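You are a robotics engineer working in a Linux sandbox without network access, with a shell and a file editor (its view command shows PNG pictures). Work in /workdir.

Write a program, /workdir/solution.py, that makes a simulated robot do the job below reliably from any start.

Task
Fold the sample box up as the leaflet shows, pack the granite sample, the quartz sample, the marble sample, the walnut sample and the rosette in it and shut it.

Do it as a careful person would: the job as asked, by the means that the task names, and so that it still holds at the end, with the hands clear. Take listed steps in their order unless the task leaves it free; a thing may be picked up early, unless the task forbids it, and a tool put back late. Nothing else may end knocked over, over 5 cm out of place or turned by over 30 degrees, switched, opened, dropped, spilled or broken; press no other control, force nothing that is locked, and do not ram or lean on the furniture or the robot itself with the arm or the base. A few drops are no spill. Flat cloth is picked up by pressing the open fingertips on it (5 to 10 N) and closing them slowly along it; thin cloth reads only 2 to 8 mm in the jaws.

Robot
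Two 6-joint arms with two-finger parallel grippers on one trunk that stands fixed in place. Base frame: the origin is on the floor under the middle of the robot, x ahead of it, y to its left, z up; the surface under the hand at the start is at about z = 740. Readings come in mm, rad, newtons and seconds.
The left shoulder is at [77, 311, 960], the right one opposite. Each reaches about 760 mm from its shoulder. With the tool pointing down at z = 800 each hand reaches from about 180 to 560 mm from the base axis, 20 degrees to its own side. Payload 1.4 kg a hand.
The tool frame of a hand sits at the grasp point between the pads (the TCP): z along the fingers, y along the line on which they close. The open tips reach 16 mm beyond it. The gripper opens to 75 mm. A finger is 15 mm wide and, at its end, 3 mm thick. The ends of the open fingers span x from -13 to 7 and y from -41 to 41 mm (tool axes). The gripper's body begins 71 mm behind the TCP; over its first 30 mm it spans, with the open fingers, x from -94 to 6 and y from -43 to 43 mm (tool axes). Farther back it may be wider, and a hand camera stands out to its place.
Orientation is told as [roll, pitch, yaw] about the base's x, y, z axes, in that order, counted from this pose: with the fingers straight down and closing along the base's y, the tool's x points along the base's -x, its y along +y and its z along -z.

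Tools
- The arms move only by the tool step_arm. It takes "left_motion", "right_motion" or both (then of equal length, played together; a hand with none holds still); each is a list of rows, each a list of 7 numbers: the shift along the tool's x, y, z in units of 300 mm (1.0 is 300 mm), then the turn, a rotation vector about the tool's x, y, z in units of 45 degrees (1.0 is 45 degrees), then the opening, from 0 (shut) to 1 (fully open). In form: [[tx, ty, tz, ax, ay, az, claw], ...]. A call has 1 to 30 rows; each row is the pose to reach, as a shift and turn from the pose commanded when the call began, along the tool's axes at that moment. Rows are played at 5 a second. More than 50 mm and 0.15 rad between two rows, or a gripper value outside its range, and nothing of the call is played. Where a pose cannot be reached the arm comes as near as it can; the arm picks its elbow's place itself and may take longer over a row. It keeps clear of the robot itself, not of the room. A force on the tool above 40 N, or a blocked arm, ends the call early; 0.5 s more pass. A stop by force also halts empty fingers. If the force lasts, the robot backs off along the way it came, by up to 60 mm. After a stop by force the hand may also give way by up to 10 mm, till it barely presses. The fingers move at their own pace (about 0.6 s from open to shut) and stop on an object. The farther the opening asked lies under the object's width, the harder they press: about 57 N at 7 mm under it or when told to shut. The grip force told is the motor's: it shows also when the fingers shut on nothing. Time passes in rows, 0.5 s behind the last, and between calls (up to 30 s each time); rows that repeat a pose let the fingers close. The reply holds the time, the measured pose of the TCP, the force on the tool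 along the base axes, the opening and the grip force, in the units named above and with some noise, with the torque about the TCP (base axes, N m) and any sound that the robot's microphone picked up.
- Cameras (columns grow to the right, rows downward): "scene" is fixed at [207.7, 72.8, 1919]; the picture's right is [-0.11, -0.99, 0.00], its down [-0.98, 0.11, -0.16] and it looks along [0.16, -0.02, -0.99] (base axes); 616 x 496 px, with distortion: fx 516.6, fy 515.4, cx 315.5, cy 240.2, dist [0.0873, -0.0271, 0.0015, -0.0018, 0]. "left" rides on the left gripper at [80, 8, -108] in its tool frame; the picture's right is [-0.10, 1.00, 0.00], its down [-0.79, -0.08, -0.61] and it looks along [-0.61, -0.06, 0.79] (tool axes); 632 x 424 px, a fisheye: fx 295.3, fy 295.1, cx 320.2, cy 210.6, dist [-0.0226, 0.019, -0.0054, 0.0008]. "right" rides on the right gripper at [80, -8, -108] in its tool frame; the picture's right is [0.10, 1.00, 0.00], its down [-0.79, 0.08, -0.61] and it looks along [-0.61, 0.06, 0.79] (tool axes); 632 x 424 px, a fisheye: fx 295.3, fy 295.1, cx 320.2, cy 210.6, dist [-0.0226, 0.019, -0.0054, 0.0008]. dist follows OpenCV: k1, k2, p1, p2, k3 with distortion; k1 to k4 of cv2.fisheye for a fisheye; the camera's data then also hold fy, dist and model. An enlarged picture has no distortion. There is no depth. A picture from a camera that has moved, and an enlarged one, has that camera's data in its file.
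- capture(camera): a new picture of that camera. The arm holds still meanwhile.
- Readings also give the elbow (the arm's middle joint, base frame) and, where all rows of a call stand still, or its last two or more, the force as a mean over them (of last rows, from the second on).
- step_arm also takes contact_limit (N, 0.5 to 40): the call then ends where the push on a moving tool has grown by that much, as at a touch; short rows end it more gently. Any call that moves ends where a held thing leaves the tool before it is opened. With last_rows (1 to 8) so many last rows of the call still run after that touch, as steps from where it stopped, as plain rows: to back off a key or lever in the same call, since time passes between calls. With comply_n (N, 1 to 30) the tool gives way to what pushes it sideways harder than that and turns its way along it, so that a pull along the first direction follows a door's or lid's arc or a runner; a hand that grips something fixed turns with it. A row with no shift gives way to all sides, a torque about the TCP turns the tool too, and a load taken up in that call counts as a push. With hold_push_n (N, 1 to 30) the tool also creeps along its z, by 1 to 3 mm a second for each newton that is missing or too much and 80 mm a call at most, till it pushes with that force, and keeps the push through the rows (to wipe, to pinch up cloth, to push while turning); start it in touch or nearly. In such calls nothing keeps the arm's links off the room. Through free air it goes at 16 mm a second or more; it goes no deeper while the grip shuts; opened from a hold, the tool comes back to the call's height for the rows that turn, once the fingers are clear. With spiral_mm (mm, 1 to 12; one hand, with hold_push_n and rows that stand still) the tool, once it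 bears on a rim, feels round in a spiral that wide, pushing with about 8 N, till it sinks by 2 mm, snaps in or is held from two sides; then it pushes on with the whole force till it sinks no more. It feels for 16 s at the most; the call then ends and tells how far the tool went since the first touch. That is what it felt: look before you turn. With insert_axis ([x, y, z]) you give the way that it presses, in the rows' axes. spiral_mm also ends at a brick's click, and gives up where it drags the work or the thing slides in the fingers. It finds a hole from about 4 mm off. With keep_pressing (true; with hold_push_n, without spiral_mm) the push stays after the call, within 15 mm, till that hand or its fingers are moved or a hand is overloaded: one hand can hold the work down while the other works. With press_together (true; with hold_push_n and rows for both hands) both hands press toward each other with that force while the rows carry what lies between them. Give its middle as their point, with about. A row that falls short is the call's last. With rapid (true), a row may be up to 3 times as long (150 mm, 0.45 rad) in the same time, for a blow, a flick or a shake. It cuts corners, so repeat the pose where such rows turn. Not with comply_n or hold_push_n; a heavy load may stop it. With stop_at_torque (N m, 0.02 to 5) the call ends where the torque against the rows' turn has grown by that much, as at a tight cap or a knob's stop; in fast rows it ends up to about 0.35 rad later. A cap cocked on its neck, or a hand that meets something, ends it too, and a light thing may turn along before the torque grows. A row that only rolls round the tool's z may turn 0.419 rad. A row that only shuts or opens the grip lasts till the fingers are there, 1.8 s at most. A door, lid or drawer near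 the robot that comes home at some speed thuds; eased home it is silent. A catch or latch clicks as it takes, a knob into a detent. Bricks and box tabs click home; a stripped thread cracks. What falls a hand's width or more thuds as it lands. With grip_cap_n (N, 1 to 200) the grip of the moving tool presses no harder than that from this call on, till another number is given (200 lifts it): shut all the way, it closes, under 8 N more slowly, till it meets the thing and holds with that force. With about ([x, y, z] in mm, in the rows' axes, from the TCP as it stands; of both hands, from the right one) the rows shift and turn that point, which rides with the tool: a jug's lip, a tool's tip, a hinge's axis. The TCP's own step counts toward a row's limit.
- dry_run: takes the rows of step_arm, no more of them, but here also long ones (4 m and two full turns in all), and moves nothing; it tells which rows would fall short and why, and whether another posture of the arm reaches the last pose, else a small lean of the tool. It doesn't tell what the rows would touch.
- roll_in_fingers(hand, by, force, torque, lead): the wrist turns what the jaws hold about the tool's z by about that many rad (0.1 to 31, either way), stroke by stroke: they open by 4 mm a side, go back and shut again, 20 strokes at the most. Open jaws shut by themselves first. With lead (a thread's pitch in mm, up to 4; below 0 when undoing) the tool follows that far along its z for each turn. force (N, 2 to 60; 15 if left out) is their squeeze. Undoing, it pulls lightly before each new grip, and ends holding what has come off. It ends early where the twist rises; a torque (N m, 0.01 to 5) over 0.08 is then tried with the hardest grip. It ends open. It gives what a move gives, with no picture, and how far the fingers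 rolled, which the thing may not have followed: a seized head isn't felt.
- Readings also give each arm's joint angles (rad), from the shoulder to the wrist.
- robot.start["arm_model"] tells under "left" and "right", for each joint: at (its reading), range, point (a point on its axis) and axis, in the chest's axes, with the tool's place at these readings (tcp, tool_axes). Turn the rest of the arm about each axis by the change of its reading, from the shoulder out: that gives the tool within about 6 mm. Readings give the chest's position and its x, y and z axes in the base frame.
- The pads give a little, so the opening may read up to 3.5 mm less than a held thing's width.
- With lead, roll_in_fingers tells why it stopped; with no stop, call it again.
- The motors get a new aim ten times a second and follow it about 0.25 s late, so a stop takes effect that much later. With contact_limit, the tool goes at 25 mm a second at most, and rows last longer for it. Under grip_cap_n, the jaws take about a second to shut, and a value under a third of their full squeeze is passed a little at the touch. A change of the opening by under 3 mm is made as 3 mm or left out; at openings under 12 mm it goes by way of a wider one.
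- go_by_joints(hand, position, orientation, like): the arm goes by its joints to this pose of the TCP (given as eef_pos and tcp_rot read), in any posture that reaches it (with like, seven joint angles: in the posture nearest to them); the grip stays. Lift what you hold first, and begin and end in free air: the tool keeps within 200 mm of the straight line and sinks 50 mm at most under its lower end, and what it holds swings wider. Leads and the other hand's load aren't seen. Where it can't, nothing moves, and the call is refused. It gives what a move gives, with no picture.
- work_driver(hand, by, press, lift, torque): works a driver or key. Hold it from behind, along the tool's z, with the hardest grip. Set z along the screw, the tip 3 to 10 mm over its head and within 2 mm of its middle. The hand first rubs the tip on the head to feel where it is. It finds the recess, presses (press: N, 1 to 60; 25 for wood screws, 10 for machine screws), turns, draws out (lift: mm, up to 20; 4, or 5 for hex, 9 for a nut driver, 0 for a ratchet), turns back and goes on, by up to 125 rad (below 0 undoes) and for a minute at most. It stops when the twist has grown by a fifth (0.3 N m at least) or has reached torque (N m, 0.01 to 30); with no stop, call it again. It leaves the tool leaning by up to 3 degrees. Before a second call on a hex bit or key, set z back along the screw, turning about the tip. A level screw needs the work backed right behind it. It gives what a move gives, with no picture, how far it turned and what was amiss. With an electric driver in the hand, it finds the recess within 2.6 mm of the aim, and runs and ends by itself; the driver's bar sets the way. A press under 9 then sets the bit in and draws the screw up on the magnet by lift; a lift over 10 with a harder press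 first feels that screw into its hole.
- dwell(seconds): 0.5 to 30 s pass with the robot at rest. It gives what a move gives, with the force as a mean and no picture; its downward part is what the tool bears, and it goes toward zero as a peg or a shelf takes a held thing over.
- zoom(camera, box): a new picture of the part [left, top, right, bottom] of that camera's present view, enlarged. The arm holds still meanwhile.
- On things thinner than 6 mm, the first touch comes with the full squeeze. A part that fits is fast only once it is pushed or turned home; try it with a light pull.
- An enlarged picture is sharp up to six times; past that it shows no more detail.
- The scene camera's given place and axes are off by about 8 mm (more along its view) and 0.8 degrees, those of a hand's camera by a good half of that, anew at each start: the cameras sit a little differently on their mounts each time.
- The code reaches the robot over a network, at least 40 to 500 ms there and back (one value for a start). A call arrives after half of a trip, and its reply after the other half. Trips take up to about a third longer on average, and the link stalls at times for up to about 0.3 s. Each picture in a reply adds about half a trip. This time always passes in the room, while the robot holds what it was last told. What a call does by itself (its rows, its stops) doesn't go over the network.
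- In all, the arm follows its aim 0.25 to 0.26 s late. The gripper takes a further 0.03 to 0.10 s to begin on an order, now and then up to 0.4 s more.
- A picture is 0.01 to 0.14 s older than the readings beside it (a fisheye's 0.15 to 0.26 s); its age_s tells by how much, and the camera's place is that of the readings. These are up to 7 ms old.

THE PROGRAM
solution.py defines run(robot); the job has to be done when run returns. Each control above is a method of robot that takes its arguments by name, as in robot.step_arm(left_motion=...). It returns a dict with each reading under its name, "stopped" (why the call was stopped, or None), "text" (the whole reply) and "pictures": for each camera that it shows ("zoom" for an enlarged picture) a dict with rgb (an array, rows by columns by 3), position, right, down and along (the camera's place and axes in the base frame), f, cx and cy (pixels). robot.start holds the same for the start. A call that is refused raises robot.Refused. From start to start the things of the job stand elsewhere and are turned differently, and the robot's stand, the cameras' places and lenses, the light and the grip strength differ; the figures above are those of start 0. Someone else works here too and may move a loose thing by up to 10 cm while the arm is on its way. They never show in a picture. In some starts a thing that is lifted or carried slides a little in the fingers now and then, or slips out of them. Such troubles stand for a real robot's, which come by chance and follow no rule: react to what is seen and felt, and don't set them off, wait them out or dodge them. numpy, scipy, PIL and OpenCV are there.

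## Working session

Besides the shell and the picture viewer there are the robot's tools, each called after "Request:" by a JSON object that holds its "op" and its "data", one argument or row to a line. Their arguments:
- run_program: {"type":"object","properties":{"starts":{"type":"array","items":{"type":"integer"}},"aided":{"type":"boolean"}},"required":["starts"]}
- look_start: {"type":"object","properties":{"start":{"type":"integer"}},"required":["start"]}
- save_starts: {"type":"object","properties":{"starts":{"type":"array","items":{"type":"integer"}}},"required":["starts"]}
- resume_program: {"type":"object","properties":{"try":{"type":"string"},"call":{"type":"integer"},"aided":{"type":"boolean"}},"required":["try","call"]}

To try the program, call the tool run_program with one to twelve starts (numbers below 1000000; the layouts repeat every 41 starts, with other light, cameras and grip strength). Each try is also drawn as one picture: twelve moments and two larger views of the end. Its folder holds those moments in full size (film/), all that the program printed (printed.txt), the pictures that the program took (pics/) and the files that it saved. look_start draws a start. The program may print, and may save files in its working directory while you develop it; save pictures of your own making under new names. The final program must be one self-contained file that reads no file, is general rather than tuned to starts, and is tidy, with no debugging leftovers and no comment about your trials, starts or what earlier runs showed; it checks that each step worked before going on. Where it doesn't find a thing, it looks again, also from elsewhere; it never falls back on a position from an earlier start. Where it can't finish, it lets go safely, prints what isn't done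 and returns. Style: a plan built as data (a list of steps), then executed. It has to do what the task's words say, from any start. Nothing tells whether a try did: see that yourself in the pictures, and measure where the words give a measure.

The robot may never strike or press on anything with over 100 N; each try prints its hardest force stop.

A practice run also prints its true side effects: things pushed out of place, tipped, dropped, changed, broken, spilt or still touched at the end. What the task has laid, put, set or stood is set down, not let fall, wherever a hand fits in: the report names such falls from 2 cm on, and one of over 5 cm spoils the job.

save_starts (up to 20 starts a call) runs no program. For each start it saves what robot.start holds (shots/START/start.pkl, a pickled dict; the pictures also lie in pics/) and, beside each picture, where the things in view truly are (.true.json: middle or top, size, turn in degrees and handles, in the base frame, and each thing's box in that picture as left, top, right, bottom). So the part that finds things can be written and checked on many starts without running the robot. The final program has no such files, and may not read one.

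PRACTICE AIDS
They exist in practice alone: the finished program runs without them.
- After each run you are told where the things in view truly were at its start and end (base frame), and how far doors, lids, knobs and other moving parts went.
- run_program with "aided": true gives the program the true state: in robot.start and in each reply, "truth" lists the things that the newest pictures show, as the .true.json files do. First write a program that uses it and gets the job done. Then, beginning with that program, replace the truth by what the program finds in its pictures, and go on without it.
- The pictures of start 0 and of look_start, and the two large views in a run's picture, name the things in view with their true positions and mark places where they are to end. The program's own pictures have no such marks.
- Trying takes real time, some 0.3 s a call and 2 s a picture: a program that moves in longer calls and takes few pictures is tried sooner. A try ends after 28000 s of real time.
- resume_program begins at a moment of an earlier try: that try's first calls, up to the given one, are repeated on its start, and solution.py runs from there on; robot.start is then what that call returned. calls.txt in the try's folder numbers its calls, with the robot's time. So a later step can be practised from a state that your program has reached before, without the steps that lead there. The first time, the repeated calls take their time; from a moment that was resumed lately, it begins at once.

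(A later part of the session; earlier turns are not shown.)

```bash
cd /workdir && ls -la src exp && wc -l src/*.py
```

```text
exp:
total 52
drwxr-xr-x  2 agent agent 4096 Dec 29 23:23 .
drwxr-xr-x 11 agent agent 4096 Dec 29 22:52 ..
-rw-r--r--  1 agent agent  745 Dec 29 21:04 e1.py
-rw-r--r--  1 agent agent  655 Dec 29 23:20 e10.py
-rw-r--r--  1 agent agent  452 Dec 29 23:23 e11.py
-rw-r--r--  1 agent agent 1202 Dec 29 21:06 e2.py
-rw-r--r--  1 agent agent 1515 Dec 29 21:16 e3.py
-rw-r--r--  1 agent agent 1560 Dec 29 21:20 e4.py
-rw-r--r--  1 agent agent  969 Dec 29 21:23 e5.py
-rw-r--r--  1 agent agent  306 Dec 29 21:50 e6.py
-rw-r--r--  1 agent agent  664 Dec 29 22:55 e7.py
-rw-r--r--  1 agent agent  962 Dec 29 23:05 e8.py
-rw-r--r--  1 agent agent  399 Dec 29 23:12 e9.py

src:
total 60
drwxr-xr-x  2 agent agent  4096 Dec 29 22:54 .
drwxr-xr-x 11 agent agent  4096 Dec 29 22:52 ..
-rw-r--r--  1 agent agent  6357 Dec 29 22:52 a_base.py
-rw-r--r--  1 agent agent  6919 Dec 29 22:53 b_arm.py
-rw-r--r--  1 agent agent  3381 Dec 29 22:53 c_box.py
-rw-r--r--  1 agent agent  6652 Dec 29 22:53 d_view.py
-rw-r--r--  1 agent agent 12156 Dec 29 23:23 dev.py
-rw-r--r--  1 agent agent  9168 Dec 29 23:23 e_strokes.py
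  192 src/a_base.py
  160 src/b_arm.py
   64 src/c_box.py
  133 src/d_view.py
  202 src/dev.py
  197 src/e_strokes.py
  948 total
```

```bash
cd /workdir && cat src/a_base.py src/b_arm.py src/c_box.py
```

```text
import numpy as np
import cv2
from scipy import ndimage
from scipy.optimize import least_squares
from scipy.spatial.transform import Rotation

HANDS = ("left", "right")
OTHER = {"left": "right", "right": "left"}
TABLE_Z = 740.0
UP = np.array([0.0, 0.0, 1.0])
TOOL_DOWN = np.diag([-1.0, 1.0, -1.0])


class Trouble(Exception):
    """A step did not work."""


# ---------------------------------------------------------------- geometry

def vec(*v):
    return np.array(v, float)


def unit(v):
    v = np.asarray(v, float)
    return v / np.linalg.norm(v, axis=-1, keepdims=True)


def norm(v):
    return np.linalg.norm(v, axis=-1)


def sin(deg):
    return np.sin(np.radians(deg))


def cos(deg):
    return np.cos(np.radians(deg))


def wrap(deg, period=360.0):
    return (deg + period / 2) % period - period / 2


def rot(v):
    """Rotation matrix of a rotation vector."""
    return cv2.Rodrigues(np.asarray(v, float))[0]


def log_rot(R):
    return Rotation.from_matrix(R).as_rotvec()


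def about(axis, deg):
    """Rotation matrices about a unit axis, for one angle or an array of them."""
    K = np.cross(np.eye(3), axis)
    deg = np.asarray(deg, float)[..., None, None]
    return np.eye(3) + sin(deg) * K + (1 - cos(deg)) * (K @ K)


def rx(deg):
    return about((1, 0, 0), deg)


def ry(deg):
    return about((0, 1, 0), deg)


def rz(deg):
    return about((0, 0, 1), deg)


class Pose:
    """A place and a set of axes, or an array of them. `a @ b` chains poses, `a @ points` maps points."""

    def __init__(self, p=(0, 0, 0), R=None):
        self.p = np.array(p, float)
        self.R = np.eye(3) if R is None else np.array(R, float)

    @staticmethod
    def stack(poses):
        return Pose([a.p for a in poses], [a.R for a in poses])

    def __getitem__(self, index):
        return Pose(self.p[index], self.R[index])

    def __matmul__(self, other):
        if isinstance(other, Pose):
            return Pose(self @ other.p, self.R @ other.R)
        if self.R.ndim == 2:
            return np.asarray(other, float) @ self.R.T + self.p
        return np.einsum("...ij,...j->...i", self.R, np.asarray(other, float)) + self.p

    def spread(self, points):
        """All points mapped by each pose."""
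        return points @ np.swapaxes(self.R, -1, -2) + self.p[..., None, :]

    def inv(self):
        back = np.swapaxes(self.R, -1, -2)
        return Pose(-np.einsum("...ij,...j->...i", back, self.p), back)

    def shifted(self, d):
        return Pose(self.p + d, self.R)

    def towards(self, other, t):
        return Pose(self.p + t * (other.p - self.p), rot(t * log_rot(other.R @ self.R.T)) @ self.R)

    def yaw(self):
        return np.degrees(np.arctan2(self.R[..., 1, 0], self.R[..., 0, 0]))


def turn_about(point, R):
    point = np.asarray(point, float)
    return Pose(point - R @ point, R)


def on_table(x, y, yaw):
    return Pose(np.stack([x, y, np.full_like(x, TABLE_Z, float)], -1), rz(yaw))


def nudge(pose, x):
    return pose @ Pose(x[:3], rot(x[3:6]))


# -------------------------------------------------------------- kinematics
# Joints, in degrees and alike for both arms: azimuth, shoulder, elbow, wrist pitch, wrist swing, roll.

SHOULDER = {"left": vec(60, 300, 960), "right": vec(60, -300, 960)}
SHOULDER_OUT, UPPER_ARM, FOREARM, WRIST_LINK = 20.0, 264.0, np.hypot(245, 60), 74.0
FOREARM_KINK = np.degrees(np.arctan2(60, 245))
WRIST_TO_TCP = vec(44, 0, 166.3)
LOWEST = vec(-145, -88, FOREARM_KINK + 12, -88, -88, -118)
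HIGHEST = vec(145, 118, 175, 88, 88, 118)
LINK_MASS = vec(1.47, 0.98, 0.47, 0.40, 0.70)


def arm_points(hand, q):
    """The shoulder, the elbow and the two joints of the wrist."""
    pitch = np.cumsum(q[..., 1:4], -1) - (0, FOREARM_KINK, 0)
    links = vec(UPPER_ARM, FOREARM, WRIST_LINK)
    start = np.zeros_like(q[..., :1])
    out = SHOULDER_OUT + np.concatenate([start, np.cumsum(links * sin(pitch), -1)], -1)
    high = np.concatenate([start, np.cumsum(links * cos(pitch), -1)], -1)
    return SHOULDER[hand] + np.stack([out * cos(q[..., :1]), out * sin(q[..., :1]), high], -1)


def tool_at(hand, q):
    R = rz(q[..., 0]) @ ry(q[..., 1:4].sum(-1)) @ rx(q[..., 4]) @ rz(q[..., 5])
    return Pose(arm_points(hand, q)[..., 3, :] + R @ WRIST_TO_TCP, R)


def joints_for(hand, pose):
    """The joints for a pose; where it is too far, the elbow comes out below its range."""
    w = pose.p - pose.R @ WRIST_TO_TCP - SHOULDER[hand]
    azimuth = np.degrees(np.arctan2(w[..., 1], w[..., 0]))
    R = rz(-azimuth) @ pose.R
    swing = -np.degrees(np.arcsin(np.clip(R[..., 1, 2], -1, 1)))
    pitch = np.degrees(np.arctan2(R[..., 0, 2], R[..., 2, 2])) % 360
    across = R[..., 0, :] * cos(pitch)[..., None] - R[..., 2, :] * sin(pitch)[..., None]
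    roll = np.degrees(np.arctan2(-across[..., 1], across[..., 0]))
    out = norm(w[..., :2]) - SHOULDER_OUT - WRIST_LINK * sin(pitch)
    high = w[..., 2] - WRIST_LINK * cos(pitch)
    c = (out ** 2 + high ** 2 - UPPER_ARM ** 2 - FOREARM ** 2) / (2 * UPPER_ARM * FOREARM)
    bend = np.degrees(np.arccos(np.clip(c, -1, 1)))
    shoulder = np.degrees(np.arctan2(out, high) - np.arctan2(FOREARM * sin(bend), UPPER_ARM + FOREARM * cos(bend)))
    elbow = bend + FOREARM_KINK
    return np.stack([azimuth, shoulder, elbow - 60 * np.maximum(c - 1, 0), pitch - shoulder - elbow, swing, roll], -1)


def joint_room(q):
    """How far (degrees) the nearest joint is from the end of its range."""
    return np.minimum(q - LOWEST, HIGHEST - q).min(-1)


def joint_axes(hand, q):
    """A point on each joint's axis, and the axis."""
    points, R = arm_points(hand, q), rz(q[0]) @ ry(q[1:4].sum())
    return (np.r_[[SHOULDER[hand]], points, points[3:]],
            np.array([UP, R[:, 1], R[:, 1], R[:, 1], R[:, 0], (R @ rx(q[4]))[:, 2]]))


def joint_torques(hand, q, wrench):
    """What the joints bear (N m) of a force (N) and torque (N mm) at the TCP."""
    points, axes = joint_axes(hand, q)
    return (axes * (np.cross(tool_at(hand, q).p - points, wrench[:3]) + wrench[3:])).sum(1) / 1000


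def weight_torques(hand, q):
    points, axes = joint_axes(hand, q)
    middles = np.r_[(points[1:5] + points[2:6]) / 2, [tool_at(hand, q) @ (-40, 0, -90)]]
    pull = np.outer(LINK_MASS, -9.81e-3 * UP)
    return np.array([0.0] + [axes[i] @ np.cross(middles[i - 1:] - points[i], pull[i - 1:]).sum(0) for i in range(1, 6)])


# ------------------------------------------------------------------ motion

FRICTION_LAG = vec(0.17, 0.36, 0.23, 0.17, 0.23, 0.17)    # degrees that a joint trails its aim
GIVE = np.degrees(1 / vec(80, 80, 80, 10, 10, 10))        # degrees per N m that a joint yields
SAG = vec(0, 0.035, 0.04, 0.35, 0.1, 0)                   # the same for what the readings don't show
OPEN = 75.0
TIP = vec(0, 0, 16)
NO_PUSH = np.zeros(6)


def camera_pose(picture):
    R = np.c_[picture["right"], picture["down"], picture["along"]]
    return Pose(picture["position"], Rotation.from_matrix(R).as_matrix())


class Arm:
    """One arm. Poses are true ones: the readings corrected by the calibration."""

    def __init__(self, name, start):
        self.name = name
        self.offset = np.zeros(6)
        self.read(start)
        self.mount_told = self.told.inv() @ camera_pose(start["pictures"][name])
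        self.mount = self.mount_told
        self.gap = OPEN
        self.aim_at_reading()

    def read(self, reply):
        n = self.name
        self.told = Pose(reply[n + "_eef_pos"], Rotation.from_euler("xyz", reply[n + "_tcp_rot"]).as_matrix() @ TOOL_DOWN)
        self.q = joints_for(n, self.told)
        self.width, self.grip = reply[n + "_gripper_width"], reply[n + "_grip_force"]
        self.force = np.array(reply[n + "_wrist_force"])

    def aim_at_reading(self):
        self.aim, self.q_goal, self.lead, self.push = self.told, self.q, np.zeros(6), NO_PUSH

    def bend(self, q):
        return self.offset + SAG * weight_torques(self.name, q)

    def pose_at(self, q):
        return tool_at(self.name, q + self.bend(q))

    @property
    def pose(self):
        return self.pose_at(self.q)

    @property
    def goal(self):
        return self.pose_at(self.q_goal)

    def solve(self, goal):
        """The joint readings at which the tool truly has this pose."""
        q = joints_for(self.name, goal)
        return q - self.bend(q)

    def next_aim(self, goal, push):
        """The pose to command so that the tool gets to `goal` and exerts the wrench `push`."""
        q = self.solve(goal)
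        self.lead = np.clip(self.lead + 3 * (q - self.q_goal), -FRICTION_LAG, FRICTION_LAG)
        self.q_goal, self.push = q, push
        q = q + self.lead + GIVE * joint_torques(self.name, q, push)
        return tool_at(self.name, np.clip(q, LOWEST + 0.2, HIGHEST - 0.2))


class To:
    """A waypoint: pose, opening (mm) and loads; what is left out stays as it was.

    A load is a force (N) that the tool is to exert and the point of the tool where it does so."""

    def __init__(self, pose=None, gap=None, loads=None, speed=150.0, rows=1):
        self.pose, self.gap, self.loads, self.speed, self.rows = pose, gap, loads, speed, rows

    def placed(self, frame):
        return To(self.pose and frame @ self.pose, self.gap,
                  self.loads and [(frame.R @ force, point) for force, point in self.loads], self.speed, self.rows)

    def wrench(self, pose):
        return sum((np.r_[force, np.cross(pose.R @ point, force)] for force, point in self.loads), NO_PUSH)


class Body:
    """Both arms and the cameras."""

    def __init__(self, robot):
        self.robot = robot
        self.arms = {h: Arm(h, robot.start) for h in HANDS}
        self.reply = robot.start

    def take(self, reply):
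        self.reply = reply
        for arm in self.arms.values():
            arm.read(reply)
        return reply

    def wait(self, seconds):
        self.take(self.robot.dwell(seconds=seconds))

    @staticmethod
    def rows_of(arm, way):
        pose, gap, push, rows = arm.goal, arm.gap, arm.push, []
        for to in way:
            end = to.pose or pose
            end_gap = gap if to.gap is None else float(np.clip(to.gap, 0, OPEN))
            end_push = push if to.loads is None else to.wrench(end)
            travel = max(norm(end.p - pose.p), norm((end_push - push)[:3]) * 2.5)
            turn = norm(log_rot(end.R @ pose.R.T))
            n = int(np.ceil(max(to.rows, travel / (to.speed / 5), turn / (to.speed / 1500)) - 1e-6))
            for t in np.arange(1, n + 1) / n:
                rows.append((pose.towards(end, t), gap + t * (end_gap - gap), push + t * (end_push - push)))
            pose, gap, push = end, end_gap, end_push
        return rows

    def move(self, ways, frame=None, **options):
        """Plays waypoints, {hand: [waypoint, ...]}, given in `frame`; returns why it was stopped, or None."""
        rows = {h: self.rows_of(self.arms[h], [to.placed(frame) if frame else to for to in way]) for h, way in ways.items()}
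        longest = vec(47, 0.14) * (3 if options.get("rapid") else 1)
        aims = [{h: (self.arms[h].aim, self.arms[h].gap) for h in rows}]
        for i in range(max(len(r) for r in rows.values())):
            last, new = aims[-1], {}
            for h, r in rows.items():
                pose, gap, push = r[min(i, len(r) - 1)]
                new[h] = (self.arms[h].next_aim(pose, push), gap)
            steps = [last[h][0].inv() @ new[h][0] for h in rows]
            n = int(max((vec(norm(d.p), norm(log_rot(d.R))) / longest).max() for d in steps)) + 1
            aims += [{h: (last[h][0].towards(new[h][0], k / n), new[h][1]) for h in rows} for k in range(1, n + 1)]
        for first in range(1, len(aims), 30):
            motion = {}
            for h in rows:
                arm = self.arms[h]
                origin, motion[h + "_motion"] = arm.aim.inv(), []
                for arm.aim, arm.gap in (row[h] for row in aims[first:first + 30]):
                    d = origin @ arm.aim
                    motion[h + "_motion"].append([*(d.p / 300), *(log_rot(d.R) / (np.pi / 4)), arm.gap / OPEN])
            reply = self.take(self.robot.step_arm(**motion, **options))
            stopped = reply["stopped"] or next((key for key in reply if "out of reach" in key), None)
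            if stopped:
                for h in rows:
                    self.arms[h].aim_at_reading()
                return stopped
        return None

    def swing(self, hand, stops, gap=None):
        """Waypoints that take the arm by its joints through the joint angles `stops`."""
        arm, way = self.arms[hand], []
        q = arm.q_goal
        for end in np.clip(stops, LOWEST + 1, HIGHEST - 1):
            poses = tool_at(hand, q + np.outer(np.linspace(0, 1, 9), end - q))
            turn = sum(norm(log_rot(b @ a.T)) for a, b in zip(poses.R, poses.R[1:]))
            n = int(np.ceil(max(norm(np.diff(poses.p, axis=0)).sum() / 70, turn / 0.26)))
            way += [To(arm.pose_at(q + (end - q) * k / n), gap, [], speed=1000) for k in range(1, n + 1)]
            q = end
        return way

    def look(self, hand):
        """A picture of a hand's camera, placed by the calibration."""
        arm = self.arms[hand]
        return View(self.robot.capture(camera=hand)["pictures"][hand], arm.pose @ arm.mount)


# ----------------------------------------------------------------- the box
# Box frame: origin on the table under the middle of the floor, y toward the lid, z up.

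CARD = 3.0
HALF_OUTLINE = [
    (36.5, -188.6), (37.7, -191.5), (68.9, -191.5), (70.7, -188.6), (90.7, -188.6), (94.2, -133.8), (97.6, -133.6),
    (97.4, -79.3), (100.2, -79.3), (100.2, -138), (135.8, -138), (145.8, -118), (146, -79.2), (147.8, -79.2),
    (147.8, 79.2), (146, 79.2), (145.8, 118), (135.8, 138), (100.2, 138), (100.2, 79.2), (97.2, 79.2), (97, 134),
    (93, 134), (92.9, 140), (100.8, 141.7), (110.7, 148.4), (119, 157.9), (127.9, 171.5), (135.3, 187.5),
    (135.3, 263.7), (93.2, 279.7), (93, 287), (87.7, 287), (75.7, 330)]


def mirrored(half):
    return np.array(half + [(-x, y) for x, y in half[::-1]], float)


OUTLINE = mirrored(HALF_OUTLINE)
SLOTS = [np.array([(s * 34.7, -77.4), (s * 34.7, -72.5), (s * 71.9, -72.5), (s * 71.9, -77.4)])[::s] for s in (1, -1)]


class Panel:
    """A panel as it lies in the flat blank: its parent, a point of its crease, the way out from there, its corners."""

    def __init__(self, parent, crease, out, corners):
        self.parent, self.crease, self.out = parent, vec(*crease, CARD / 2), vec(*out, 0)
        self.axis = np.cross(self.out, UP)
        corners = np.array(corners, float)
        area = (corners[:, 0] * np.roll(corners[:, 1], -1) - corners[:, 1] * np.roll(corners[:, 0], -1)).sum()
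        self.corners = corners if area > 0 else corners[::-1]

    def frame(self, along=0.0):
        """On the table under the crease: x outward, y along the crease."""
        return Pose(self.crease * (1, 1, 0) - along * self.axis, np.c_[self.out, -self.axis, UP])


PANELS = {
    "floor": Panel(None, (0, 0), (0, 1), mirrored([(96.5, -81.6), (96.5, 81.6)])),
    "front wall": Panel("floor", (0, -81.6), (0, -1), mirrored([(97.5, -132.6), (97.5, -81.6)])),
    "wall top": Panel("front wall", (0, -132.6), (0, -1), mirrored([(93.8, -139.5), (94.2, -132.6)])),
    "inner wall": Panel("wall top", (0, -139.5), (0, -1), mirrored(HALF_OUTLINE[:5] + [(93.8, -139.5)])),
    "back wall": Panel("floor", (0, 81.6), (0, 1), mirrored([(97.1, 81.6), (97.1, 132.6)])),
    "lid": Panel("back wall", (0, 132.6), (0, 1), mirrored([(93, 132.6), (93, 285.7)])),
    "lid flap": Panel("lid", (0, 285.7), (0, 1), mirrored([(88, 285.7), (75.7, 330)]))}
SIDES = {"right": 1, "left": -1}
for side, s in SIDES.items():
    PANELS[side + " side"] = Panel("floor", (s * 96.5, 0), (s, 0), [(s * x, y) for x, y in (
        (96.5, -78), (147.8, -78), (147.8, 78), (96.5, 78))])
    for end, e in (("front", -1), ("back", 1)):
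        PANELS[f"{side} {end} ear"] = Panel(side + " side", (s * 123, e * 78), (0, e), [(s * x, e * y) for x, y in (
            (100.2, 78), (100.2, 138), (135.8, 138), (145.8, 118), (146, 78))])
    PANELS[side + " lid wing"] = Panel("lid", (s * 92.4, 225), (s, 0), [(s * x, y) for x, y in (
        [(92.4, 140)] + HALF_OUTLINE[24:30] + [(92.4, 280)])])


def fold(angles):
    """Where each panel's flat coordinates get to with the creases at these angles (numbers or arrays)."""
    poses = {}
    for name, panel in PANELS.items():
        R = about(panel.axis, angles.get(name, 0.0))
        turn = Pose(panel.crease - R @ panel.crease, R)
        poses[name] = poses[panel.parent] @ turn if panel.parent else turn
    return poses
```

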